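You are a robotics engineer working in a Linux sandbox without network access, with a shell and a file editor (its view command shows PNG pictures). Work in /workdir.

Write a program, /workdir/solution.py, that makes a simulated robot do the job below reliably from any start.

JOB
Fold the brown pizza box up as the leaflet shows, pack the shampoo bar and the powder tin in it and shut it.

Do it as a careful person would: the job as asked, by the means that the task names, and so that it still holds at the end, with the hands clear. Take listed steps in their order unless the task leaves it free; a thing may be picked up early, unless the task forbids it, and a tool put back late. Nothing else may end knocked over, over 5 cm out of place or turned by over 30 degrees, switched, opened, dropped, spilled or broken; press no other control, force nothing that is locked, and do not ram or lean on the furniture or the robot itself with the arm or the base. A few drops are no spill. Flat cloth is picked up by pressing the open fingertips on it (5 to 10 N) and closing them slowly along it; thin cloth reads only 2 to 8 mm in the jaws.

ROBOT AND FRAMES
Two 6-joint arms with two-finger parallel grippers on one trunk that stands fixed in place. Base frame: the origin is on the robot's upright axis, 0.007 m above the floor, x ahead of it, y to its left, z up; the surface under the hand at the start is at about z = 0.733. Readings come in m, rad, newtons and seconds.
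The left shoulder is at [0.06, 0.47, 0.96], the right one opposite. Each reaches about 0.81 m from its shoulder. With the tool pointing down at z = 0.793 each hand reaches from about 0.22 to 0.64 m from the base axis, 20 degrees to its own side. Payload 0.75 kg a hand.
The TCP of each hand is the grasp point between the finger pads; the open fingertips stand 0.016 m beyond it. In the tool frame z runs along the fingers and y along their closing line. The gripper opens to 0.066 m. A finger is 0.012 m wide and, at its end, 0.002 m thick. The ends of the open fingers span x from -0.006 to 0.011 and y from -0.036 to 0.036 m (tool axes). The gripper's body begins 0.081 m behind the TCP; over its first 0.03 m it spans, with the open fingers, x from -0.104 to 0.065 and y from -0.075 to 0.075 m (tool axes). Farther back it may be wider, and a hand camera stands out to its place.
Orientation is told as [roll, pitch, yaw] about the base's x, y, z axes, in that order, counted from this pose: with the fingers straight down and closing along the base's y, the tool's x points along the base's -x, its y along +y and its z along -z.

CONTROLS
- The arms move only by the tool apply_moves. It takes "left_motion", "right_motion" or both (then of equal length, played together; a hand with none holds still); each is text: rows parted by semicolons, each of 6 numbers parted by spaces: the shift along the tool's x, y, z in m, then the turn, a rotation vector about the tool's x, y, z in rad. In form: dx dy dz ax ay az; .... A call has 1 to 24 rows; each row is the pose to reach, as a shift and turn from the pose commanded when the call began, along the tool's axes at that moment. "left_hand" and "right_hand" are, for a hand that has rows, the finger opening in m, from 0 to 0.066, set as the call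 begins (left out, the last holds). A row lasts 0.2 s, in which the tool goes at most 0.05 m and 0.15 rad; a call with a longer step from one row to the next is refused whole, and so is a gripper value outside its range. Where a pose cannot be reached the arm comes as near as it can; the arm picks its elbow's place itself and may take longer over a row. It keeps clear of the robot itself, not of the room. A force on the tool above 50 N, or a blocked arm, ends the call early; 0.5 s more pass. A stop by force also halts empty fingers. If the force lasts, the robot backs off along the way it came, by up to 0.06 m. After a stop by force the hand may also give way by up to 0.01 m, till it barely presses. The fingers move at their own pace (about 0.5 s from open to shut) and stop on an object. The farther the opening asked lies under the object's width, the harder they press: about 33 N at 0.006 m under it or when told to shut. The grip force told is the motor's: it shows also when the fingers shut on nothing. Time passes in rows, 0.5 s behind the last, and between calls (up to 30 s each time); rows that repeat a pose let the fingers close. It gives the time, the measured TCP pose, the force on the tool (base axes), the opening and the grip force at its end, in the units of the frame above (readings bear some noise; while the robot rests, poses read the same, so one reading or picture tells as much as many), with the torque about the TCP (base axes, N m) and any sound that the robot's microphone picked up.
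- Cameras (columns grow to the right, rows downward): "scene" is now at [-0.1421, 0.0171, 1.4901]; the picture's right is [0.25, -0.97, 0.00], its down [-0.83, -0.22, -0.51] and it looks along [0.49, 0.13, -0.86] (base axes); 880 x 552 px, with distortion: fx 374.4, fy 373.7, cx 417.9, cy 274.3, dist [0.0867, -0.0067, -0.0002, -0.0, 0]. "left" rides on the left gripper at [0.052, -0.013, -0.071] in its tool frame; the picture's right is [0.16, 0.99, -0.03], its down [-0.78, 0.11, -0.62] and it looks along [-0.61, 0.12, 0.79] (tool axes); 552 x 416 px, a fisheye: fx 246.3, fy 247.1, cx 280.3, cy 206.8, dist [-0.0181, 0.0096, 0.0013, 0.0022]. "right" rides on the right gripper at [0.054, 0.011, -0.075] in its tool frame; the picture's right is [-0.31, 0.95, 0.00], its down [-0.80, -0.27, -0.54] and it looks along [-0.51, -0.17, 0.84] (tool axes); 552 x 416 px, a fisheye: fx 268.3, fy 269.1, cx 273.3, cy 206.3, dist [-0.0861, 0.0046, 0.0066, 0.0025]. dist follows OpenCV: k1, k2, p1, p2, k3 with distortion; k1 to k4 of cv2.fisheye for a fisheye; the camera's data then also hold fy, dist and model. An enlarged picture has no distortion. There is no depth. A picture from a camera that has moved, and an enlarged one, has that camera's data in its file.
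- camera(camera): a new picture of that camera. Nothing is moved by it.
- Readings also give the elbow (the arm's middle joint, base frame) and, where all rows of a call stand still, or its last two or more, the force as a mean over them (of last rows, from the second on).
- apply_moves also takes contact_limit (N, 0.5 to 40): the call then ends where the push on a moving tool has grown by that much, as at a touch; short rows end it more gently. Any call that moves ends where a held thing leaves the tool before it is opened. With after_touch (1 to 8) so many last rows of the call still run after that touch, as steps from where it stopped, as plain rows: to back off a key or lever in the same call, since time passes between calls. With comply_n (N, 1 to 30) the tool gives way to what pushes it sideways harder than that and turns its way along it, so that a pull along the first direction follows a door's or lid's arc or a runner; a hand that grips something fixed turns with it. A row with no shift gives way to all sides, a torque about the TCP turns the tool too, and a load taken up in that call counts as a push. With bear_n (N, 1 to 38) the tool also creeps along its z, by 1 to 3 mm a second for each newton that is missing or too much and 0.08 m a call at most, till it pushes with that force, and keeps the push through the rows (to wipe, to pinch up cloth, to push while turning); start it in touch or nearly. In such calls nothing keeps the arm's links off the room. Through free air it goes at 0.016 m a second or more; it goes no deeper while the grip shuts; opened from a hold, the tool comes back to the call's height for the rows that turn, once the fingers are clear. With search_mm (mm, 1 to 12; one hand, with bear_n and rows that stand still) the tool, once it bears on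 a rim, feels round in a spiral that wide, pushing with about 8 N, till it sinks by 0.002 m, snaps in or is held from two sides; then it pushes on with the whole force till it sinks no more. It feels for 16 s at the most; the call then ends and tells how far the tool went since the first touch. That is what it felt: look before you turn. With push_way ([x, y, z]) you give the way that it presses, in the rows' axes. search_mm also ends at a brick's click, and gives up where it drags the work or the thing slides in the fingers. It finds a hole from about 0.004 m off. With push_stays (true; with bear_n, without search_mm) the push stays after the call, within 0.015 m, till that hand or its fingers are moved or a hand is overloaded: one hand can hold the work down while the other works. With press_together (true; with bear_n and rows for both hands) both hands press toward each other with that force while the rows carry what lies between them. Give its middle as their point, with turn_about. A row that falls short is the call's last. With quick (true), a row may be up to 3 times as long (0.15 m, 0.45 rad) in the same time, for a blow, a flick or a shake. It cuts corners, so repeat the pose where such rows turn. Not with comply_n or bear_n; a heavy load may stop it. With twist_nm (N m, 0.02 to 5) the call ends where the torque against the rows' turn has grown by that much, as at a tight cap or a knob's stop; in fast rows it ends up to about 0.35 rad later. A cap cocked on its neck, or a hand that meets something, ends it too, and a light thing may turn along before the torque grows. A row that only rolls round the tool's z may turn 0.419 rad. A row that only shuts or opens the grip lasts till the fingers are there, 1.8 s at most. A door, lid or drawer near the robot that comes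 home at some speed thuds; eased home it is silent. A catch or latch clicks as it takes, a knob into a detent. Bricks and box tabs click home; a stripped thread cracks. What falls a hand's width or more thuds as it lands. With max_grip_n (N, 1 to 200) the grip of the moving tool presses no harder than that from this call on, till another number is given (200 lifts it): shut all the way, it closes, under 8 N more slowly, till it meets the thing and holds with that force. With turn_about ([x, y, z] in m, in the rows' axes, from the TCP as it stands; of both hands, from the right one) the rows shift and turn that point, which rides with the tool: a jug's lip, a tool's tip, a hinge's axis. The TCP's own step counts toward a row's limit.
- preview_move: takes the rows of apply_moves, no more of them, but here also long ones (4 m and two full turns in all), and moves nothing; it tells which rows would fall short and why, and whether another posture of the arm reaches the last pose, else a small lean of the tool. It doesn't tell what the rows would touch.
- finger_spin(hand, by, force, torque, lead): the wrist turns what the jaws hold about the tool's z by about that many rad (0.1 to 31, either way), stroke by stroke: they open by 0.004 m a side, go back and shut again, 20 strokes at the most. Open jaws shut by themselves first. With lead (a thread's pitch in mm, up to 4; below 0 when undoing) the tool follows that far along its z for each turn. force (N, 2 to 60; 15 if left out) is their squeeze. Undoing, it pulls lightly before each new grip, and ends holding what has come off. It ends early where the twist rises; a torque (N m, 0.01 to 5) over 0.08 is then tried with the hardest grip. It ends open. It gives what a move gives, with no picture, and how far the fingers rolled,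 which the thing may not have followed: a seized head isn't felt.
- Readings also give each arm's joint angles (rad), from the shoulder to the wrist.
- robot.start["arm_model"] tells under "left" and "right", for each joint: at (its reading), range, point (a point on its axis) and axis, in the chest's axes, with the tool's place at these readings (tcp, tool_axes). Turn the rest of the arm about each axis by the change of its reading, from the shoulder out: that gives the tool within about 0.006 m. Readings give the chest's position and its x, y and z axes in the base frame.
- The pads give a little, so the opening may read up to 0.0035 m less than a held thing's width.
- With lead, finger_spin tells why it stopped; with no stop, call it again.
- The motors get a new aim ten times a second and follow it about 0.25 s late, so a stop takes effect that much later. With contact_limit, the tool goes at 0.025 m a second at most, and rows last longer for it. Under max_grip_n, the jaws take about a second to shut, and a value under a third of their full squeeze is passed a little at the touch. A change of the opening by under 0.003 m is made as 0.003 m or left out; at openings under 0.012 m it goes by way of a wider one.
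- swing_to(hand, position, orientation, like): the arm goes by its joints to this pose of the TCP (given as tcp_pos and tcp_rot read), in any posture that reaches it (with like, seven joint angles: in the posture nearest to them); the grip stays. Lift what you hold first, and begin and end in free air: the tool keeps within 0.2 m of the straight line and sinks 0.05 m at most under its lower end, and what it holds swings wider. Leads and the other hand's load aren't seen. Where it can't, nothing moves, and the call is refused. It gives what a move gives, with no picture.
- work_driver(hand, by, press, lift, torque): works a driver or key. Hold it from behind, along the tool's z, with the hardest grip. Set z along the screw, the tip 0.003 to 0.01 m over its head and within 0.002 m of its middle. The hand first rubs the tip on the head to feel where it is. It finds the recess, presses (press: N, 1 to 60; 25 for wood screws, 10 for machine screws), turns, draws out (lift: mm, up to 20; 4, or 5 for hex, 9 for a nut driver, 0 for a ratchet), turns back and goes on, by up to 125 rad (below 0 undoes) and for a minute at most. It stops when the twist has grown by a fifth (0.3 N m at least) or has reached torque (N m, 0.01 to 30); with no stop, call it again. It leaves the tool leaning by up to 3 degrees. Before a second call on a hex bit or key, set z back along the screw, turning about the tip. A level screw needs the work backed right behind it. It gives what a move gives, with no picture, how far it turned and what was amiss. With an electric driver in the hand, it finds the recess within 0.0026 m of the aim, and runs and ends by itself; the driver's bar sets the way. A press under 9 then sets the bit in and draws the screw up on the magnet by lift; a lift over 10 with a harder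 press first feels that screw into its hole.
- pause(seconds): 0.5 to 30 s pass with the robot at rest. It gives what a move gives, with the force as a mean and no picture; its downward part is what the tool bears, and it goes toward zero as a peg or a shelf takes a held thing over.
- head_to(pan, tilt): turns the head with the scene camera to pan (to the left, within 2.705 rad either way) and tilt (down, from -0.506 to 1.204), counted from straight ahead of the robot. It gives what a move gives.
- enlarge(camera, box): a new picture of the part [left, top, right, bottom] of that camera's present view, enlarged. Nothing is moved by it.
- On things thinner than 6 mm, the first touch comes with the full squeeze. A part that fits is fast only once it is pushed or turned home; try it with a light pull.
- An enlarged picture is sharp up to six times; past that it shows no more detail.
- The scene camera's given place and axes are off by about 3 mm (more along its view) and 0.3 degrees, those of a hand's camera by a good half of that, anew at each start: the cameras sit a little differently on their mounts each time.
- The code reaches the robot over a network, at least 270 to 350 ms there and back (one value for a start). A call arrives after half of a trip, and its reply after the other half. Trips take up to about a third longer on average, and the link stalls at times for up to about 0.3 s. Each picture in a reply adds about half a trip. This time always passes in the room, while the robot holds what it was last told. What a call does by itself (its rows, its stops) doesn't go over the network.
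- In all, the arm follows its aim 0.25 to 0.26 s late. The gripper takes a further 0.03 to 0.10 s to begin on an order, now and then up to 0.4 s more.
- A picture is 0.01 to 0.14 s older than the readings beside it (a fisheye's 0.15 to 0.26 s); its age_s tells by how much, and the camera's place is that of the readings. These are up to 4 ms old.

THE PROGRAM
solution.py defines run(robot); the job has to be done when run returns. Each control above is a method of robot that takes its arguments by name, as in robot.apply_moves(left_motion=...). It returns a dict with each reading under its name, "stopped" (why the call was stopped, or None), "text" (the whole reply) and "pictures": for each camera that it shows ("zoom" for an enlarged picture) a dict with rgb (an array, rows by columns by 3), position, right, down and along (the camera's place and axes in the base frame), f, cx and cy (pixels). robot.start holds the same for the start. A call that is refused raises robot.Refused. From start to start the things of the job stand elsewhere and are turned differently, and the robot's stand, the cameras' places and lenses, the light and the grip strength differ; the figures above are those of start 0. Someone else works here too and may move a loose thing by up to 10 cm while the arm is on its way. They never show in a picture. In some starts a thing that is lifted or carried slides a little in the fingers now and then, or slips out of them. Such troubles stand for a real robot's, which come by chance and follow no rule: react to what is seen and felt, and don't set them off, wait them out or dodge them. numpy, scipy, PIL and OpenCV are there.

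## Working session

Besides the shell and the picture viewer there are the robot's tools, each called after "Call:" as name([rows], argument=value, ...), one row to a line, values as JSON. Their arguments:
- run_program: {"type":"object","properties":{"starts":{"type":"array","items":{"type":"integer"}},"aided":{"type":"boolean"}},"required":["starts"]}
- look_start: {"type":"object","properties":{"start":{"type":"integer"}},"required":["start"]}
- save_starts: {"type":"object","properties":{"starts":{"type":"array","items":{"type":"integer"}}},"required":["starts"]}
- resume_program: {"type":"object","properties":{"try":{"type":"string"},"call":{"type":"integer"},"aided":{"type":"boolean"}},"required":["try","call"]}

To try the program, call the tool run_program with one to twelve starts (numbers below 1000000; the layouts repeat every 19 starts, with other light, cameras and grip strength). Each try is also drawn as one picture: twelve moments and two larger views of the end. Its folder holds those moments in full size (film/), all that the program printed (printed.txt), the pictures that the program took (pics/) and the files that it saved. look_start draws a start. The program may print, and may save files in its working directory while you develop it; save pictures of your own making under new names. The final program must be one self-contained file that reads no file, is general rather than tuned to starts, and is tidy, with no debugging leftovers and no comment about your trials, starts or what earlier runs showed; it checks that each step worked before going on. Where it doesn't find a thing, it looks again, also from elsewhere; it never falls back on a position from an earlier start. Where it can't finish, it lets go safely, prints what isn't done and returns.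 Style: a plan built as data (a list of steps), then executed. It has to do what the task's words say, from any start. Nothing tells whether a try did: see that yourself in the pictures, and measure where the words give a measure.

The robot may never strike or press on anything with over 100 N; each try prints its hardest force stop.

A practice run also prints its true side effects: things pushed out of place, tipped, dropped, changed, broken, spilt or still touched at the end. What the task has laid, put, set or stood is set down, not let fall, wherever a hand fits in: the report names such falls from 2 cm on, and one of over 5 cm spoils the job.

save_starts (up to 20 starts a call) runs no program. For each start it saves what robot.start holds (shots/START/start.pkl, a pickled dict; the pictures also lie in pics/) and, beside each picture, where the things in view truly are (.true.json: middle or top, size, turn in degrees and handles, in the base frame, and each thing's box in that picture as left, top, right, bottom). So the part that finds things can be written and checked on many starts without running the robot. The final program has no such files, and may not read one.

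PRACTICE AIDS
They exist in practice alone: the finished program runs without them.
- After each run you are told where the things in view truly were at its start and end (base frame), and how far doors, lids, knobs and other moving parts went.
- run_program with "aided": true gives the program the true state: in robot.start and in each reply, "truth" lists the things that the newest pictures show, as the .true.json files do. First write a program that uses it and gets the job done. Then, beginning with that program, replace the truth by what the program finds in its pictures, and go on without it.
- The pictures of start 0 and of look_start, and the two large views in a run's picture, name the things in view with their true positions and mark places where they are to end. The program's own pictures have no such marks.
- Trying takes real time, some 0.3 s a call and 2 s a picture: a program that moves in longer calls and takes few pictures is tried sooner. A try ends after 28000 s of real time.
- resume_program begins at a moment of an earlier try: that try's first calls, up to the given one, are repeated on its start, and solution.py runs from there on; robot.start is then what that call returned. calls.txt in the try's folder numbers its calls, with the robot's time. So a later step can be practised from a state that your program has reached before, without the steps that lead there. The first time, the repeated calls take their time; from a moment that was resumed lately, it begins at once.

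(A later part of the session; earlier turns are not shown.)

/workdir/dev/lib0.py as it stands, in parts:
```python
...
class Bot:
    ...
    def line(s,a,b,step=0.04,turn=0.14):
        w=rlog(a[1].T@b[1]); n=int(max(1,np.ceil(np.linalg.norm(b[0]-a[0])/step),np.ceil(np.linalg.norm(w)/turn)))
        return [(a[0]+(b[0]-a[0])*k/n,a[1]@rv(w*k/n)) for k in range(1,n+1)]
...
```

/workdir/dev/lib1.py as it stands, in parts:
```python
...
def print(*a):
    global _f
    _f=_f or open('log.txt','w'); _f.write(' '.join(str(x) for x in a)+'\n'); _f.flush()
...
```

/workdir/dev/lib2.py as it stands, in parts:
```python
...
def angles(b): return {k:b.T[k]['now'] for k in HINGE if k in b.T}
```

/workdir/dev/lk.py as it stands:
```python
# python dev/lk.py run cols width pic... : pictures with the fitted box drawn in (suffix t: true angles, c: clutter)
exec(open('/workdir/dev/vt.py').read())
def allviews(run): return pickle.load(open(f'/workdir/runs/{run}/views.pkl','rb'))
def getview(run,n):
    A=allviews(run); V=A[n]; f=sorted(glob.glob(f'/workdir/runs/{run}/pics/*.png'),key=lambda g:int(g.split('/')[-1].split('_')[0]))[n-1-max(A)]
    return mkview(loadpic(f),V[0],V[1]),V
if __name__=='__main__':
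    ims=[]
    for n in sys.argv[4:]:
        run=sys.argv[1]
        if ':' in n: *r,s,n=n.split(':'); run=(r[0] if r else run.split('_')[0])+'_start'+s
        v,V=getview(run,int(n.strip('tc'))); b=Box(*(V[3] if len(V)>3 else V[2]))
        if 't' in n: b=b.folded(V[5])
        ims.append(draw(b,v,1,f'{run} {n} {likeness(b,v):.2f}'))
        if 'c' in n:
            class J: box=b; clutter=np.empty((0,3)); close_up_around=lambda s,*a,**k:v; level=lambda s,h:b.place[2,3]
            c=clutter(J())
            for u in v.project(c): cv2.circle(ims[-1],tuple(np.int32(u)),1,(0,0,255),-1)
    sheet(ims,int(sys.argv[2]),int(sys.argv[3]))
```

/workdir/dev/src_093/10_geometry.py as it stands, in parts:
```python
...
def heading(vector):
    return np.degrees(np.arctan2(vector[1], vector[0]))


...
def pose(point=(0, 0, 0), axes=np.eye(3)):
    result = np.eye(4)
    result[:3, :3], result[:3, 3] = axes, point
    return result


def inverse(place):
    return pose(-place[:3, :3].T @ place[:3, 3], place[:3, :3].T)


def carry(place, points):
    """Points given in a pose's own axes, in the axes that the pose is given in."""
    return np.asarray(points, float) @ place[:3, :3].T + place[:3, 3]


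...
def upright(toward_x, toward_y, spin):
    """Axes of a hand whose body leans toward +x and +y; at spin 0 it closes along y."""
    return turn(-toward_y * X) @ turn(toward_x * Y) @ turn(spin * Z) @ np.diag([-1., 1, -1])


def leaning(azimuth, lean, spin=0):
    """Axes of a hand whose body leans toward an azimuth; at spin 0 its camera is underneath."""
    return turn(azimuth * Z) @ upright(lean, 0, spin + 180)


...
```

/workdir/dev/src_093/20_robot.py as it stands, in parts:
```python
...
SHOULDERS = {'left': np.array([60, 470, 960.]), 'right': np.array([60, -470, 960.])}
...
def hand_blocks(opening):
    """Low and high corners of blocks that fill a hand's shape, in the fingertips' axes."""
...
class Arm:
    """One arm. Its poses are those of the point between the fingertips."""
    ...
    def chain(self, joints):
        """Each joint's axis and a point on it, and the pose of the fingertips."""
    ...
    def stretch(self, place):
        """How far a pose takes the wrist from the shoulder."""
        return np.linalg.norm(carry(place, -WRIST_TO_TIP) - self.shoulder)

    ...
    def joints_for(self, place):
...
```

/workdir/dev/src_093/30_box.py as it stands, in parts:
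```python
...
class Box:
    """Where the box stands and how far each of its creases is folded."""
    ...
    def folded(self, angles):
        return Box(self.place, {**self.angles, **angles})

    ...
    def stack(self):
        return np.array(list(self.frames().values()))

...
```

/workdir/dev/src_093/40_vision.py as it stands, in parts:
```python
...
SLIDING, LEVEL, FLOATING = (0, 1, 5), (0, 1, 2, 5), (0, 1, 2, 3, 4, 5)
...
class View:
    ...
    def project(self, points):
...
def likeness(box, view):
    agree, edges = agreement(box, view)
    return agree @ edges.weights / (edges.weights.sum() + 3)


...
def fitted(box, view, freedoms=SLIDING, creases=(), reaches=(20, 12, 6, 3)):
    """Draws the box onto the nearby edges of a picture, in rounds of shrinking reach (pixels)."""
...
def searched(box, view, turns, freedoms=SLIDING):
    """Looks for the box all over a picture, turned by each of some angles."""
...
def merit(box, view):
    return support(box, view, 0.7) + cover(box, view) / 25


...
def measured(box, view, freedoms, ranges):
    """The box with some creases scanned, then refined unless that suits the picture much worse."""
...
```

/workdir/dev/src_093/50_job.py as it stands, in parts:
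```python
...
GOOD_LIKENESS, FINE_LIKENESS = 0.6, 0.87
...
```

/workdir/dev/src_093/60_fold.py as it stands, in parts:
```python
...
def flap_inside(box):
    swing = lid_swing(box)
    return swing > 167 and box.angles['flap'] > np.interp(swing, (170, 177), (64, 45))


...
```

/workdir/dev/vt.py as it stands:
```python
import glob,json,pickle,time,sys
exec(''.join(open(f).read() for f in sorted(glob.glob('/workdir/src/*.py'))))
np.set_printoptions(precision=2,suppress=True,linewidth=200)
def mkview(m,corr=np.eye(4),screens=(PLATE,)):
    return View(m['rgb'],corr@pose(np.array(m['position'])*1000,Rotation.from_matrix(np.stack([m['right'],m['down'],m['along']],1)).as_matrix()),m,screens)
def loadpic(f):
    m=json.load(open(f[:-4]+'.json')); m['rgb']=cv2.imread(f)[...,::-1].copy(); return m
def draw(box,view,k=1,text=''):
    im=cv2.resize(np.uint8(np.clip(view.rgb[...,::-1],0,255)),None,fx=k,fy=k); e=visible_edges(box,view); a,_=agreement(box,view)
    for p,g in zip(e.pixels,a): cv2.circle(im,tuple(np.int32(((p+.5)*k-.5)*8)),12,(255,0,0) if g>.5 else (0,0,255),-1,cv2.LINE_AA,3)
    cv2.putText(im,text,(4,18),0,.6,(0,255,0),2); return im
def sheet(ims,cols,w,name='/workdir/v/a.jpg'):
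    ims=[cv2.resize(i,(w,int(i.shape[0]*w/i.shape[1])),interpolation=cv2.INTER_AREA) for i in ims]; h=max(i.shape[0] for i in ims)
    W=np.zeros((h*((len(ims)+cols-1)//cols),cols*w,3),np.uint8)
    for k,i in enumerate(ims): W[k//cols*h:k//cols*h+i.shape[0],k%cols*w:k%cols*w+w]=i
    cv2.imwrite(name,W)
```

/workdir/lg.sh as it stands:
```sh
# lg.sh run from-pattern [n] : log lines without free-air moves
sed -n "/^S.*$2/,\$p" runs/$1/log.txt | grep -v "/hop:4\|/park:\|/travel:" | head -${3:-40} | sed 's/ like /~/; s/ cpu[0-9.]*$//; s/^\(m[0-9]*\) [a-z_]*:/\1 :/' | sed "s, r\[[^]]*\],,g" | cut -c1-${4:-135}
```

```bash
cd /workdir && for d in runs/087_* runs/092_* runs/094_*; do echo -n "${d#runs/*start}:$(sed -n '/^S.*roll and lock/,$p' $d/log.txt | grep -m1 '^L' | sed 's/.*err\(\[[^]]*\]\).*/\1/' | tr -s ' ') "; done; echo
cat > dev/cl.py <<'E'
exec(open('/workdir/dev/vt.py').read())
def cloud(place,opening):
    lo,hi=hand_blocks(opening); P=[];I=[]
    for i,(a,b) in enumerate(zip(lo,hi)):
        g=np.stack(np.meshgrid(*[np.linspace(a[k],b[k],max(2,int((b[k]-a[k])/5))) for k in range(3)]),-1).reshape(-1,3); P.append(carry(place,g)); I+=[i]*len(g)
    return np.vstack(P),np.array(I)
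def gap(a,oa,b,ob):
    P,I=cloud(a,oa); lo,hi=hand_blocks(ob); L=carry(inverse(b),P)[:,None]
    e=np.maximum(lo-L,L-hi); d=np.where(e.max(2)>0,np.linalg.norm(np.maximum(e,0),axis=2),e.max(2))
    i,j=np.unravel_index(d.argmin(),d.shape); return round(float(d.min()),1),int(I[i]),int(j),P[i].round()
if __name__=='__main__':
  for y in (44,25):
    L=pose((-52,y,45),leaning(130,35))
    for lean in (14,18,22):
      print(y,lean,[gap(L,0,pose((45,yy,z),upright(lean,l,0)),o) for yy,z,l,o in ((71,42,12,54),(66,33,0,33))])
  L=pose((-52,58,43),leaning(138,40))
  print([gap(L,0,pose((45,yy,z),upright(14,l,0)),o) for yy,z,l,o in ((66,33,0,33),(69,20,-6,20),(73,18,2,9))])
E
python dev/cl.py
```

```text
38:[6.7 1.1 0. ] 40:[-1.4 2. 0.3] 41:[-2.1 0.4 0.1] 44:[ 0.5 -1.3 -0.1] 45:[5. 9.5 1.1] 47:[-0.4 4.4 0.8] 52:[3.1 2.1 0. ] 54:[4.2 4.5 0.4] 58:[ 0.9 3.5 -0.5] 74:[-8.7 -0.1 -1.2] 75:[1.3 3.8 0.4] 76:[ 6.6 0.5 -0.7] 42:[-0.2 0.5 0.1] 43:[ 1.1 1.9 -0.7] 46:[ 0.5 3.9 -0.4] 48:[-0.1 -2.4 -1.3] 49:[2.6 4.7 0.2] 50:[ 1.3 1.3 -0.3] 51:[ 1.5 3.3 -0.4] 53:[-4.6 5.3 -0.1] 55:[-9.4 -1.1 -1. ] 60:[0.1 2. 0.4] 64:[ 5.5 10.1 0.8] 77:[2.1 3.3 0. ] 105:[-1.3 -2.4 -0.9] 109:[ 2.4 2.2 -0.5] 110:[-4.8 4.9 0.2] 112:[-8.8 -1.5 -1. ] 113:[1.9 4.4 0.8] 114:[ 5.9 0.8 -0.7] 115:[1.9 2.9 0. ] 116:[-1.5 1.5 0.2] 117:[-0.8 2.2 -0. ] 118:[ 0.1 -0.4 0.2] 
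44 14 [(16.0, 0, 1, array([ -9., 114., 145.])), (27.7, 0, 1, array([ -9., 114., 145.]))]
44 18 [(22.3, 0, 1, array([ -9., 114., 145.])), (32.0, 0, 1, array([ -9., 114., 145.]))]
44 22 [(28.3, 0, 1, array([ -9., 114., 145.])), (36.6, 0, 1, array([ -9., 114., 145.]))]
25 14 [(15.1, 0, 1, array([ -9.,  95., 145.])), (16.9, 0, 1, array([ -9.,  95., 145.]))]
25 18 [(21.1, 0, 1, array([ -9.,  95., 145.])), (23.3, 0, 1, array([ -9.,  95., 145.]))]
25 22 [(26.8, 0, 1, array([ -9.,  95., 145.])), (29.3, 0, 1, array([ -9.,  95., 145.]))]
[(49.9, 20, 1, array([-43.,  87., 102.])), (46.6, 20, 1, array([-43.,  87., 102.])), (45.8, 20, 1, array([-43.,  87., 102.]))]
```

```bash
cd /workdir && grep -E "^m41[0-9] " runs/094_start112/log.txt | cut -c1-150; grep -E "^m(401|402) " runs/094_start116/log.txt | cut -c1-150;  grep -E "lock_front:16 " runs/087_start41/log.txt runs/092_start46/log.txt | cut -c1-170; sed -n 417,418p runs/094_start112/calls.txt | cut -c1-200; ls runs/094_start112/film
```

```text
m410 roll_front:7/turn_over:29 l [-52.6 44 43.6] e[2.4 0.2 -2.2] r[0.2 0.1 0.2] w0.0 F[-1 1 6] roll=54 top=97
m411 roll_front:10/leave_wall:1 r [82.5 -13.9 11.7] e[1 -0.9 -1.3] r[-0.2 -0 -0 ] w44.5 F[-1 0 -5] roll=52 top=96 box[392 -151 737 -180]
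m412 roll_front:10/leave_wall:2 r [82.7 -14 79.3] e[1.2 -1 -0.7] r[-0.3 0 -0.5] w44.5 F[0 -1 -4]
m413 lock_front:13/hop:4 r [46.5 9.7 78.5] e[1.5 -0.3 -1.5] r[-0.3 -0 -0.3] w53.5 F[-8 -5 1] fw=90 top=96
m414 lock_front:13/hop:5 r [46.5 10.1 78.7] e[1.5 0.1 -1.3] r[-0.3 0.1 -0.3] w53.5 F[-8 -5 1] top=96 box[392 -150 737 180]
m416 lock_front:15 r [43.7 71.9 76.8] e[-1.3 0.9 -3.2] r[-0.1 0.2 0.3] w53.5 F[-8 -8 1] fw=88 top=95
m417 lock_front:16 r [52.1 77.7 65.4] e[7.1 6.7 23.4] r[2.2 -2.3 -0.1] w53.5 F[-9 -10 7] top=95
m418 let_go:19/ease_off:2 r [55.2 83 88.9] e[3.1 5.3 19.5] r[1.1 -1.2 0.5] w53.5 F[-22 -22 9]
m419 let_go:19/open_wide:1 r [55.4 82 79.6] e[3.4 4.4 10.1] r[1 -1.1 0.3] w65.9 F[-8 -8 7]
m401 lock_front:15 r [45.5 74.9 76.5] e[0.5 3.9 -3.5] r[-0.1 0.3 0.3] w54.5 F[-11 -12 0] top=92
m402 lock_front:16 r [45.7 73.9 42.8] e[0.7 2.9 0.8] r[-0.2 -0.2 -0.1] w54.5 F[0 2 4] top=92
runs/087_start41/log.txt:m542 lock_front:16 r [46.5 74.7 50.1] e[1.5 3.7 8.1] r[0.7 -0.9 0.4] w54.0 F[-17 -16 4] top=94
runs/092_start46/log.txt:m406 lock_front:16 r [47.1 74.9 47.6] e[2.1 3.9 5.6] r[0.4 -0.8 -0.1] w53.9 F[2 1 1] top=98
417 804.0 s apply_moves
418 805.5 s apply_moves
00_0s.png
01_36s.png
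02_92s.png
03_139s.png
04_222s.png
05_309s.png
06_488s.png
07_671s.png
08_825s.png
09_839s.png
10_890s.png
11_913s.png
```

```bash
cd /workdir && python - <<'E'
import cv2,numpy as np,glob
a=cv2.imread('runs/094_start112/film/08_825s.png'); print(a.shape)
F=sorted(glob.glob('runs/094_start112/pics/*.png'),key=lambda g:int(g.split('/')[-1].split('_')[0]))
import pickle
A=pickle.load(open('runs/094_start112/views.pkl','rb'))
exec(open('/workdir/dev/lk.py').read().split("if __name__")[0])
v,V=getview('094_start112',84)
im=np.uint8(v.rgb[...,::-1]).copy()
for place,(lo,hi) in V[1][1:]:
    if len(lo)>3: lo,hi=lo[:4]+3,hi[:4]-3
    for a_,b_ in zip(lo,hi):
        C=np.array([[ (a_,b_)[i][0],(a_,b_)[j][1],(a_,b_)[k][2]] for i in (0,1) for j in (0,1) for k in (0,1)])
        p=np.int32(v.project(carry(place,C)))
        for i in range(8):
            for s in (1,2,4):
                if not i&s: cv2.line(im,tuple(p[i]),tuple(p[i|s]),(0,255,0),1)
cv2.imwrite('v/a.jpg',np.hstack([im,cv2.resize(a,(a.shape[1]*552//a.shape[0],552))]))
E
```

```text
(400, 640, 3)Traceback (most recent call last):
  File "<stdin>", line 17, in <module>
    return _nx.concatenate(arrs, 1, dtype=dtype, casting=casting)
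           ~~~~~~~~~~~~~~~^^^^^^^^^^^^^^^^^^^^^^^^^^^^^^^^^^^^^^^
ValueError: all the input array dimensions except for the concatenation axis must match exactly, but along dimension 0, the array at index 0 has size 548 and the array at index 1 has size 552
```

View /workdir/v/a.jpg

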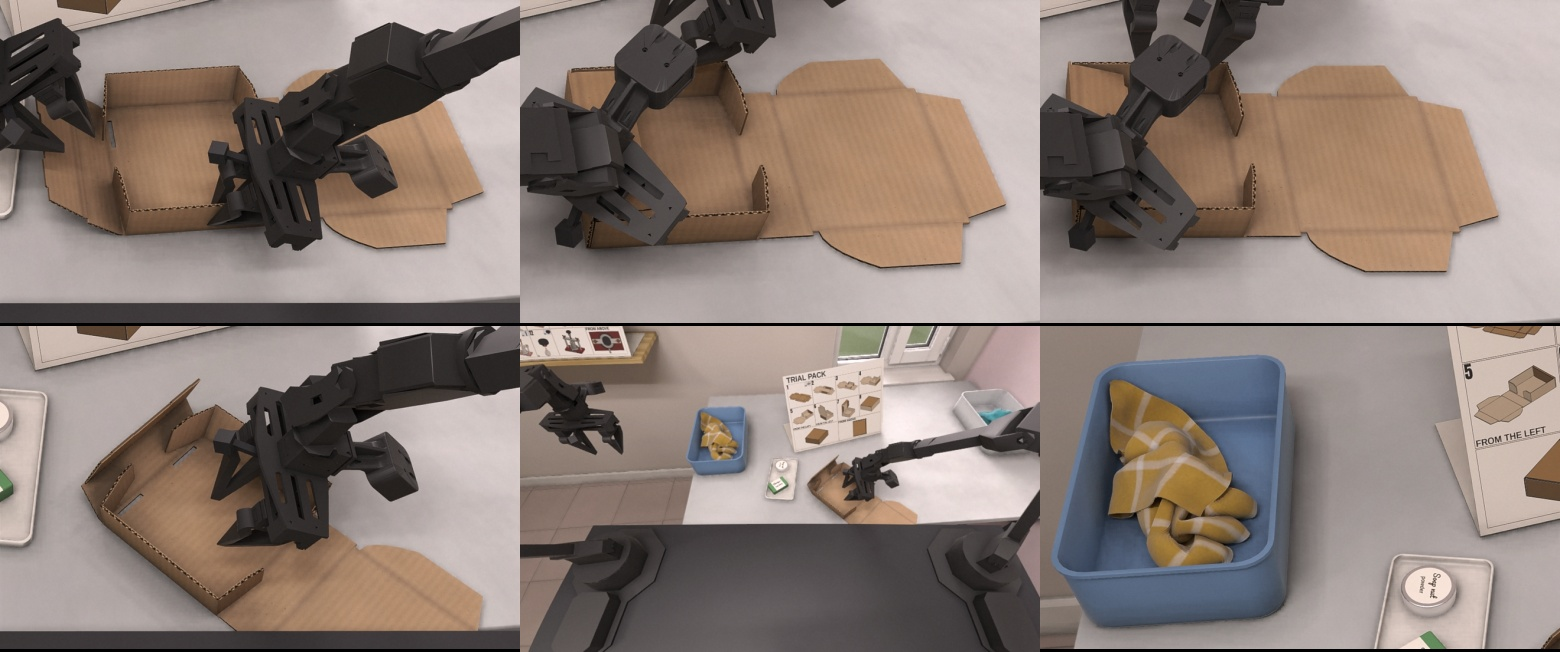

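```bash
cd /workdir && cat dev/dry.py | head -70
```

```text
import sys,builtins,os
sys.path.insert(0,'/workdir'); os.makedirs('/tmp/dry',exist_ok=True)
G={}; exec(open('/workdir/solution.py').read(),G); globals().update({k:v for k,v in G.items() if k not in('print','__builtins__')}); os.chdir('/tmp/dry')
LO=np.array([-3.054,-1.815,.035,-3.054,-1.83,-3.054]);HI=np.array([3.054,1.2217,3.106,3.054,2.199,3.054])
BOX=np.array([[[-33,-78,-112],[33,78,-81]],[[38,-26,-88],[66,26,-60]],[[-104,-22,-150],[-40,22,-105]],[[-33,-40,-200],[33,40,-112]]])/1000
g=np.stack(np.meshgrid(*[np.linspace(0,1,5)]*3),-1).reshape(-1,3); PTS=np.concatenate([a+(c-a)*g for a,c in BOX])
class Fake:
    def __init__(s):
        st=pickle.loads(STATE); s.c=dict(st['cmd']); s.T=list(st['T'].values()); s.w={h:.066 for h in H}; s.n=0
        if os.environ.get('C'): v=eval(os.environ['C']); st['T']['box']['centre'][:2]=v[:2]; st['T']['box']['yaw']=180+v[2]
        s.pic=pickle.load(open('/workdir/shots/4/start.pkl','rb'))['pictures']; s.start=s.out()
    def out(s):
        r=dict(stopped=None,text='time_s',time_s=s.n,truth=s.T,pictures=dict(s.pic,zoom=s.pic['scene'])); s.n+=1
        for h in H:
            p,R=fk(h,ik(h,*s.c[h])+SAG); r.update({h+'_tcp_pos':p,h+'_tcp_rot':Rot.from_matrix(R@R0).as_euler('xyz'),h+'_contact_force':[0,0,0],h+'_moment':[0,0,0],h+'_gripper_width':s.w[h],h+'_gripper_force':0})
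        return r
    def check(s,h):
        p,R=s.c[h]; q=ik(h,p,R); X=PTS@R.T+p; o=s.c[H[h=='left']]; Y=(X-o[0])@o[1]
        m=dict(joint=min((q-LO).min(),(HI-q).min())/10,table=X[:,2].min()-.745,plate=np.maximum(X[:,0]-.175,X[:,2]-.833).min(),hand=min(np.linalg.norm(np.maximum(0,np.maximum(a-Y,Y-c)),axis=1).min() for a,c in BOX))
        bad={k:round(v,3) for k,v in m.items() if v<.012}
        if bad and getattr(s,'said',None)!=s.n: s.said=s.n; print('call',s.n,h,bad,q.round(2))
    def apply_moves(s,**k):
        for h in H:
            if h+'_hand' in k: s.w[h]=k[h+'_hand']
            if h+'_motion' in k:
                p,R=s.c[h]
                for r in k[h+'_motion'].split(';'):
                    r=np.array(r.split(),float); n=(p+R@r[:3],R@rv(r[3:]))
                    if np.linalg.norm(n[0]-s.c[h][0])>.05 or np.linalg.norm(rlog(n[1].T@s.c[h][1]))>.15: print('call',s.n,'LONG ROW')
                    s.c[h]=n; s.check(h)
        return s.out()
    def swing_to(s,hand,position,orientation,like): s.c[hand]=(np.array(position),Rot.from_euler('xyz',orientation).as_matrix()@R0); s.check(hand); return s.out()
    def __getattr__(s,n):
        if n=='said': raise AttributeError
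        return lambda **k:s.out()
run(Fake()); print('dry ok')
```

```bash
cd /workdir && cat > dev/cl2.py <<'E'
__name__='x'
exec(open('/workdir/dev/cl.py').read())
def arm(n):
    a=Arm.__new__(Arm); a.name=n; a.sense=1 if n=='right' else -1; a.shoulder=SHOULDERS[n]; return a
R,Lf=arm('right'),arm('left')
def fore(a,place,other,opening):
    lines=a.chain(a.joints_for(place))[0]; e,w=lines[2,1],lines[3,1]
    P,I=cloud(other,opening); t=np.clip((P-e)@(w-e)/300**2,0,1); d=np.linalg.norm(P-e-t[:,None]*(w-e),axis=1); i=d.argmin()
    return round(float(d[i])),int(I[i]),round(t[i]*300)
E
python - <<'E'
exec(open('/workdir/dev/cl2.py').read())
out=[]
for d in sorted(sum([glob.glob(f'/workdir/runs/{r}_*') for r in ('087','092','094')],[])):
    T=open(d+'/log.txt').read(); m=re.search(r'L\d+ pic(\d+) [^\n]*\n[^\n]*\nm\d+ lock_front:16 r \[([^]]*)\] e\[([^]]*)\]',T)
    V=pickle.load(open(d+'/views.pkl','rb'))[int(m[1])]; L=V[1][1][0]; B=V[3][0]
    p=np.array(m[2].split(),float); e=np.array(m[3].split(),float)
    out.append((fore(R,B@pose(p-e,upright(14,12,0)),L,0)[0],f"{d.split('start')[1]}:ez{e[2]:.0f} {fore(R,B@pose(p,upright(14,12,0)),L,0)} st{R.stretch(B@pose(p,upright(14,12,0))):.0f} x{B[0,3]:.0f} y{B[1,3]:.0f} h{heading(B[:,0]):.0f}"))
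for o in sorted(out): print(o)
E
```

```text
(48, '46:ez6 (50, 2, 159) st611 x382 y-149 h2')
(52, '41:ez8 (53, 2, 164) st610 x380 y-148 h2')
(54, '112:ez23 (57, 2, 95) st615 x383 y-154 h-1')
(64, '40:ez3 (64, 2, 164) st589 x378 y-174 h3')
(64, '55:ez1 (64, 2, 160) st589 x379 y-174 h3')
(65, '116:ez1 (63, 2, 163) st591 x381 y-173 h3')
(65, '44:ez1 (63, 2, 164) st588 x379 y-174 h3')
(65, '45:ez-3 (60, 2, 164) st603 x378 y-152 h-2')
(65, '54:ez0 (64, 2, 162) st587 x380 y-178 h3')
(66, '43:ez0 (66, 2, 164) st585 x376 y-175 h4')
(67, '109:ez-0 (67, 2, 169) st584 x376 y-176 h1')
(67, '110:ez2 (66, 2, 167) st586 x379 y-177 h2')
(67, '50:ez1 (66, 2, 162) st586 x377 y-176 h3')
(67, '52:ez0 (66, 2, 167) st585 x375 y-174 h3')
(67, '53:ez2 (68, 2, 164) st587 x377 y-174 h3')
(68, '105:ez1 (67, 2, 162) st586 x377 y-175 h3')
(68, '118:ez-1 (64, 2, 162) st587 x374 y-175 h1')
(68, '47:ez-1 (67, 2, 166) st589 x377 y-169 h2')
(68, '48:ez1 (67, 2, 166) st584 x376 y-177 h2')
(69, '42:ez0 (68, 2, 165) st583 x372 y-175 h2')
(69, '49:ez-0 (67, 2, 160) st583 x376 y-179 h3')
(69, '74:ez1 (68, 2, 165) st584 x377 y-179 h2')
(69, '75:ez0 (69, 2, 169) st583 x375 y-177 h2')
(70, '51:ez0 (68, 2, 165) st584 x374 y-176 h2')
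(71, '113:ez2 (71, 2, 168) st584 x376 y-177 h2')
(72, '38:ez0 (71, 2, 168) st587 x378 y-176 h-1')
(72, '76:ez1 (72, 2, 168) st586 x377 y-177 h-1')
(74, '114:ez-2 (75, 2, 169) st583 x376 y-175 h-1')
(77, '60:ez1 (77, 2, 170) st580 x367 y-175 h-1')
(79, '64:ez1 (80, 2, 178) st586 x378 y-179 h-8')
(80, '117:ez1 (79, 2, 166) st579 x365 y-175 h-1')
(80, '58:ez1 (80, 2, 171) st560 x369 y-208 h-4')
(81, '77:ez0 (81, 2, 172) st559 x368 y-207 h-4')
(89, '115:ez3 (91, 2, 186) st552 x369 y-220 h-11')
```

```bash
cd /workdir; for r in 087_start41 092_start46 087_start45; do echo $r; sed -n '/^S.*raise the front/,/^S.*raise the back/p' runs/$r/log.txt | grep -E '^S|box\[' | sed -E 's/^(S[0-9]+) t[0-9]+ (.*) \| (\[[^]]*\] [-0-9.]+).*/\1 \2 \3/; s/^(m[0-9]+ [^ ]+) .*(box\[[^]]*\]).*/\1 \2/' | head -14 | tr '\n' ';'; echo; done; cmp solution.py dev/final_093.py && echo final in place
```

```text
087_start41
S486 raise the front wall [ 386. -230.  735.] -178.0;m488 raise_front:15/unpin:2 box[388 -231 735 -177];m495 raise_front:16/take_side:3 box[389 -229 735 -178];m499 raise_front:20 box[393 -229 745 -178];m502 raise_front:23 box[395 -232 745 -178];m503 raise_front:24 box[391 -234 735 -178];m504 raise_front:26 box[392 -236 735 -179];m505 raise_front:28 box[382 -155 735 -179];m506 raise_front:33 box[381 -153 735 -178];S509 roll and lock the front wall [ 381. -152.  735.] -178.0;m514 roll_front:3/take_side:3 box[384 -152 735 -178];m515 roll_front:3/bring_to_goal:1 box[382 -148 735 -177];m527 roll_front:7/turn_over:26 box[382 -146 735 -177];m543 lock_front:17 box[381 -147 735 -179];
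092_start46
S350 raise the front wall [ 378. -161.  743.] -174.0;m363 raise_front:20 box[378 -160 752 -174];m367 raise_front:24 box[379 -162 743 -174];m368 raise_front:26 box[381 -163 743 -175];m369 raise_front:28 box[385 -157 743 -177];S373 roll and lock the front wall [ 385. -156.  743.] -177.0;m378 roll_front:3/take_side:3 box[385 -155 743 -177];m379 roll_front:3/bring_to_goal:1 box[382 -151 743 -177];m413 lock_front:23/renew_push:4 box[381 -149 745 -177];m415 lock_front:24 box[380 -148 743 -178];m419 lock_front:30 box[379 -148 746 -179];m422 lock_front:34 box[378 -147 748 -179];m423 lock_front:35/unpin:2 box[378 -145 743 -179];S430 raise the back wall [ 378. -145.  743.] -179.0;
087_start45
S370 raise the front wall [ 353. -166.  737.] -179.0;m378 raise_front:16/take_side:3 box[355 -167 737 -180];m382 raise_front:20 box[357 -166 747 -180];m386 raise_front:24 box[356 -170 737 -180];m387 raise_front:26 box[357 -170 737 180];m388 raise_front:28 box[365 -161 737 178];S392 roll and lock the front wall [ 366. -160.  737.] 178.0;m397 roll_front:3/take_side:3 box[369 -160 737 178];m398 roll_front:3/bring_to_goal:1 box[371 -159 737 178];m414 roll_front:7/turn_over:26 box[375 -160 738 178];m419 roll_front:10/leave_wall:1 box[373 -160 737 178];m426 lock_front:17 box[373 -153 737 176];m431 lock_front:23 box[369 -153 737 173];m434 lock_front:26 box[369 -154 739 173];
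final in place
```

```bash
cd /workdir && sh lg.sh 094_start115 "crease the near wing" 44 150 | grep -v "bend:" | head -36
```

```text
S564 t1091 crease the near wing | [ 364. -188.  747.] 166.0 top=86 fs=89 ns=89 ffe=90 nfe=90 fbe=81 nbe=82 fw=89 roll=90 lid=3 fwi=90 nwi=53 flap=-5
L565 pic109 err[1.6 3.9 0. ] ~0.73
m567 :11/hop:5 r [-75.9 -207 70.9] e[3.1 -0.4 0.1] w65.9 F[-3 -4 -1]
L568 pic110 err[1.7 4.  0.3] ~0.62
m569 :14 r [-78.2 -207 25.9] e[0.8 -0.4 13.9] w65.9 F[2 1 3] bw=1 SHORT row 5 (row 5: the arm would meet the robot's body; short by 0.017 m and 0.0 ra
m570 :19/ease_off:2 r [-76.7 -205.4 30.3] e[1.5 1.6 1.4] w65.9 F[0 2 -4]
m571 :19/open_wide:1 r [-76.7 -205.4 30.3] e[1.5 1.6 1.4] w65.9 F[2 1 -5]
m572 :19/draw_back:1 r [-79.1 -209.7 101.5] e[-0.8 -2.6 -2.4] w65.9 F[-1 0 -4]
m573 :19/rise:1 r [-78.1 -209.8 196.5] e[0.2 -2.7 -3.5] w65.9 F[-1 0 -4]
m574 :19/unwind:8 r [9.4 -323.2 263.9] e[-1.7 -2.6 -8.5] w65.9 F[-5 0 -3]
m575 :19/settle:4 r [10 -321.3 264.7] e[-1.1 -0.7 -7.7] w65.9 F[-5 0 -4]
m576 :19/ease_off:2 l [3.6 69.8 51.1] e[2.5 3 -2.9] w65.6 F[0 0 -3] box[364 -189 747 166]
m577 :19/open_wide:1 l [3.8 69.3 51.9] e[2.6 2.5 -2.1] w65.6 F[0 2 -4]
m578 :19/draw_back:1 l [5.4 110.4 112.9] e[5 5.4 1.8] w65.6 F[8 -8 -2]
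m579 :19/rise:1 l [5 109.9 199.7] e[4.6 4.8 -0.3] w65.6 F[0 0 -5]
m580 :19/unwind:8 l [-228.7 651.4 271.2] e[-2.6 0.5 -1.2] w65.6 F[0 0 -3]
m581 :19/settle:4 l [-226.5 651.5 268.5] e[-0.4 0.7 -3.9] w65.6 F[-4 0 -3]
L582 pic111 err[1.7 3.2 0.1] nwi 53/53~0.75
L583 pic112 err[1.8 3.2 0.1] ~0.75
m584 :10/brace:3 l [-0.5 71.2 68.4] e[-0.5 5.2 -7.6] w65.6 F[-6 6 3]
m585 :10/brace:3 l [0.5 69.7 67.3] e[0.5 3.7 -8.7] w65.6 F[-7 8 2]
L586 pic113 err[1.7 3.1 0.1] ~0.73
m587 :10/brace:3 l [0.5 66.3 52.9] e[0.5 0.3 1.9] w65.6 F[-8 10 5]
m588 :10/brace:3 l [0.2 65.9 52.3] e[0.2 -0.1 1.3] w65.6 F[6 -6 20] box[364 -191 747 166]
m590 :11/hop:5 r [-78.5 -208.6 72.7] e[0.5 -2 1.3] w65.9 F[-3 -5 0]
m597 :19/ease_off:2 r [-74.8 -205.9 77 ] e[2.1 1.2 2.6] w65.9 F[0 -1 -4]
m598 :19/open_wide:1 r [-74.8 -205.9 77 ] e[2.1 1.2 2.6] w65.9 F[1 -1 -4]
m599 :19/draw_back:1 r [-75 -205.8 151.2] e[1.9 1.3 1.8] w65.9 F[-2 0 -3]
m600 :19/rise:1 r [-77.6 -207.2 201.2] e[-0.7 -0 1.2] w65.9 F[0 -1 -3]
m601 :19/unwind:8 r [15.9 -316.1 270 ] e[0.8 2.1 -2.4] w65.9 F[-6 1 -3]
m602 :19/settle:4 r [14.3 -317.1 270.8] e[-0.8 1.2 -1.6] w65.9 F[-5 -1 -3]
m603 :19/ease_off:2 l [-0.1 66.5 52.8] e[0.6 0.3 -1.2] w65.6 F[1 -1 -4]
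m604 :19/open_wide:1 l [-0.1 66.6 52.8] e[0.7 0.3 -1.2] w65.6 F[-1 2 -2]
m605 :19/draw_back:1 l [4.4 110.8 108.3] e[5.6 6.2 -2.8] w65.6 F[8 -9 -3]
m606 :19/rise:1 l [4.6 110.5 196.3] e[5.7 5.9 -3.7] w65.6 F[-1 0 -3]
m607 :19/unwind:8 l [-237.4 652 270 ] e[-1.6 2.3 -2.4] w65.6 F[0 -1 -4]
```

```bash
cd /workdir && grep '^L' runs/094_start115/log.txt | sed -n '60,200p' | sed 's/.*pic\([0-9]*\) err\[[^]]*\]/#\1/; s/ *like /~/; s/ cpu.*//' | tr '\n' ' '; echo; grep -E "^S" runs/094_start115/log.txt | sed -n '12,30p' | cut -c1-80; grep -c SHORT runs/094_start115/log.txt; python dev/lk.py 094_start115 2 700 109c 110
```

```text
#86 fw 88/89 roll 93/90~0.67 #88~0.65 #89 bw 30/32~0.71 #90~0.71 #92~0.72 #93~0.75 #94~0.70 #95~0.70 #96~0.67 #97 nwi 53/53~0.65 #98~0.66 #100~0.66 #101~0.68 #102~0.76 #103~0.75 #104~0.71 #105 fwi 42/54~0.71 #106~0.72 #107~0.70 #108 fwi 86/90~0.73 #109~0.73 #110~0.62 #111 nwi 53/53~0.75 #112~0.75 #113~0.73 #120 nwi 53/53~0.75 #121~0.75 #122~0.74 #123~0.61 #124 nwi 92/92~0.64 #125~0.79 #126 bw 32/33~0.74 #127~0.74 #128~0.71 #129~0.73 #130 flap 60/59~0.69 #131~0.63 #132 fw 85/89 roll 76/90~0.66 #134~0.72 #140~0.72 #144~0.72 #150~0.68 #151~0.73 #156~0.73 #163~0.79 #164~0.73 #169~0.73 #170~0.70 #171~0.68 #172 lid 33/30~0.68 #173~0.67 #174 lid 60/58 flap 59/59~0.74 #175 flap 87/91~0.67 #176 lid 94/94 bw 90/88 flap 65/85~0.91 
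S398 t756 roll and lock the front wall | [ 368. -222.  747.] 168.0 top=1 fs=76 n
S461 t865 raise the back wall | [ 319. -134.  747.] 130.0 top=82 fs=89 ns=89 ffe
S474 t904 fold the near wing | [ 366. -218.  747.] 169.0 top=83 fs=89 ns=89 ffe=
S503 t970 fold the far wing | [ 373. -182.  747.] 176.0 top=83 fs=89 ns=89 ffe=9
S538 t1050 crease the far wing | [ 367. -188.  747.] 168.0 top=86 fs=89 ns=89 ff
S564 t1091 crease the near wing | [ 364. -188.  747.] 166.0 top=86 fs=89 ns=89 f
S640 t1230 raise the back wall anew | [ 369. -187.  747.] 169.0 top=94 fs=90 ns=
S659 t1278 fold the flap | [ 362. -186.  747.] 168.0 top=91 fs=90 ns=90 ffe=90 n
S677 t1320 see that the front wall holds | [ 364. -178.  747.] 168.0 top=95 fs=9
S686 t1336 pack the bar | [ 365. -178.  747.] 168.0 top=95 fs=90 ns=90 ffe=90 nf
S736 t1419 pack the tin | [ 366. -177.  747.] 168.0 top=95 fs=90 ns=90 ffe=90 nf
S763 t1470 crease the lid | [ 366. -177.  747.] 168.0 top=95 fs=90 ns=90 ffe=90 
S776 t1508 shut the lid | [ 366. -177.  747.] 168.0 top=95 fs=90 ns=90 ffe=90 nf
S805 t1585 end | [ 366. -176.  747.] 167.0 top=95 fs=90 ns=90 ffe=90 nfe=90 fbe=
1
```

View /workdir/v/a.jpg

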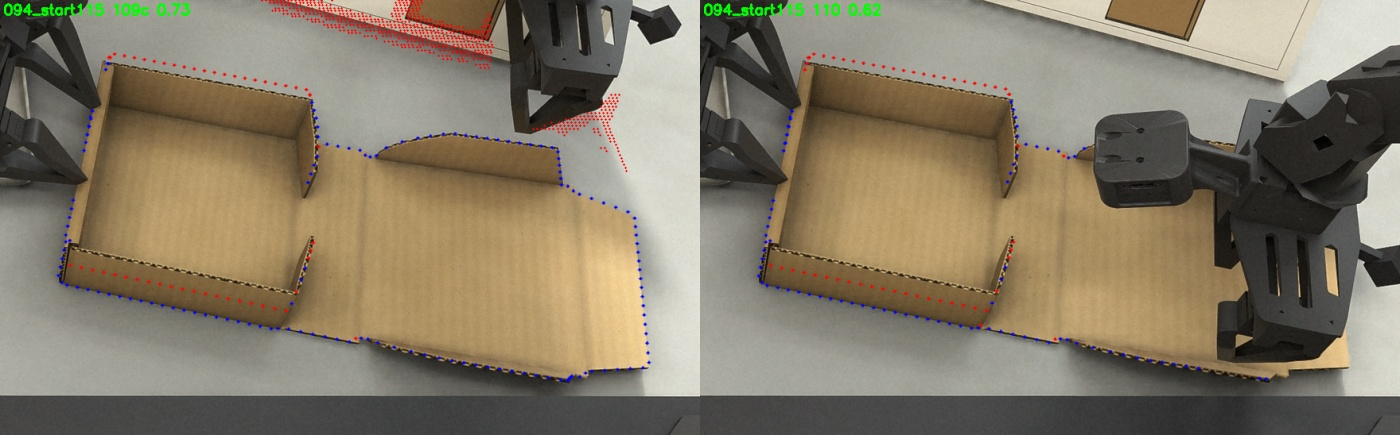

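```bash
cd /workdir && cat > dev/sh3.py <<'E'
__name__='x'
exec(open('/workdir/dev/lk.py').read())
def look(box,v,ranges):
    wall,lid=box.angles['back wall'],box.angles['lid']
    ranges={'back wall':(wall-20,min(wall+15,90)),'lid':(lid-4,lid+4),**ranges}
    box=fitted(box,v)
    for _ in range(2):
        box=measured(box,v,SLIDING,ranges)
        if likeness(box,v)>FINE_LIKENESS: break
    return box
ims=[]
END={'lid':(20,100),'back wall':(40,90),'flap':(-25,90)}
for s,n,k,exp,R in ((105,774,0,None,END),(109,751,1,{'back wall':87,'lid':82,'flap':92},{'flap':(0,92)}),(109,754,2,{'back wall':88,'lid':60,'flap':60},{'lid':(30,95),'flap':(-20,92)}),(109,762,1,{'back wall':87,'lid':82,'flap':92},{'flap':(0,92)}),(109,787,0,{'back wall':48,'lid':28,'flap':59},END),(109,815,0,None,END)):
    A=allviews(f'094_start{s}'); V=A[max(A)-k]; pic=loadpic(f'runs/093_start{s}/pics/{n}_zoom.png')
    b=Box(*A[max(A)][3]); t=b.folded({c:90 for c in b.angles if c}).folded({'back wall':87.5,'lid':95,'flap':85})
    v=mkview(pic,V[0]); t=fitted(searched(t,v,range(-12,13,2)),v)
    M=t.place@inverse(V[3][0]); v=mkview(pic,V[0],[V[1][0]]+[(M@p,c) for p,c in V[1][1:]])
    b=look(t.folded(exp or {c:90 for c in b.angles if c}),v,R)
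    txt=f"{s} {n} "+' '.join(f'{b.angles[c]:.0f}' for c in ('back wall','lid','flap'))+f' m{merit(b,v)-merit(t,v):.0f} l{likeness(b,v):.2f}/{likeness(t,v):.2f}'
    print(txt,flap_inside(b)); ims.append(draw(b,v,1,txt))
sheet(ims,3,520)
E
python dev/sh3.py; cat runs/09[24]_*/log.txt runs/087_*/log.txt | grep '^L' | sed 's/.*like \([0-9.]*\).*/\1/' | python -c "
import sys,numpy as np; a=np.array(sys.stdin.read().split(),float); print(len(a),[(t,round((a<t).mean(),3)) for t in (.6,.65,.7,.75,.8,.85)])"
```

```text
105 774 90 94 64 m11 l0.89/0.77 True
109 751 85 93 68 m-1 l0.92/0.90 True
109 754 85 99 59 m-3 l0.93/0.92 True
109 762 85 93 76 m-4 l0.92/0.90 True
109 787 82 100 69 m-27 l0.90/0.92 True
109 815 85 100 57 m3 l0.95/0.88 True
3530 [(0.6, np.float64(0.0)), (0.65, np.float64(0.001)), (0.7, np.float64(0.006)), (0.75, np.float64(0.018)), (0.8, np.float64(0.031)), (0.85, np.float64(0.081))]
```

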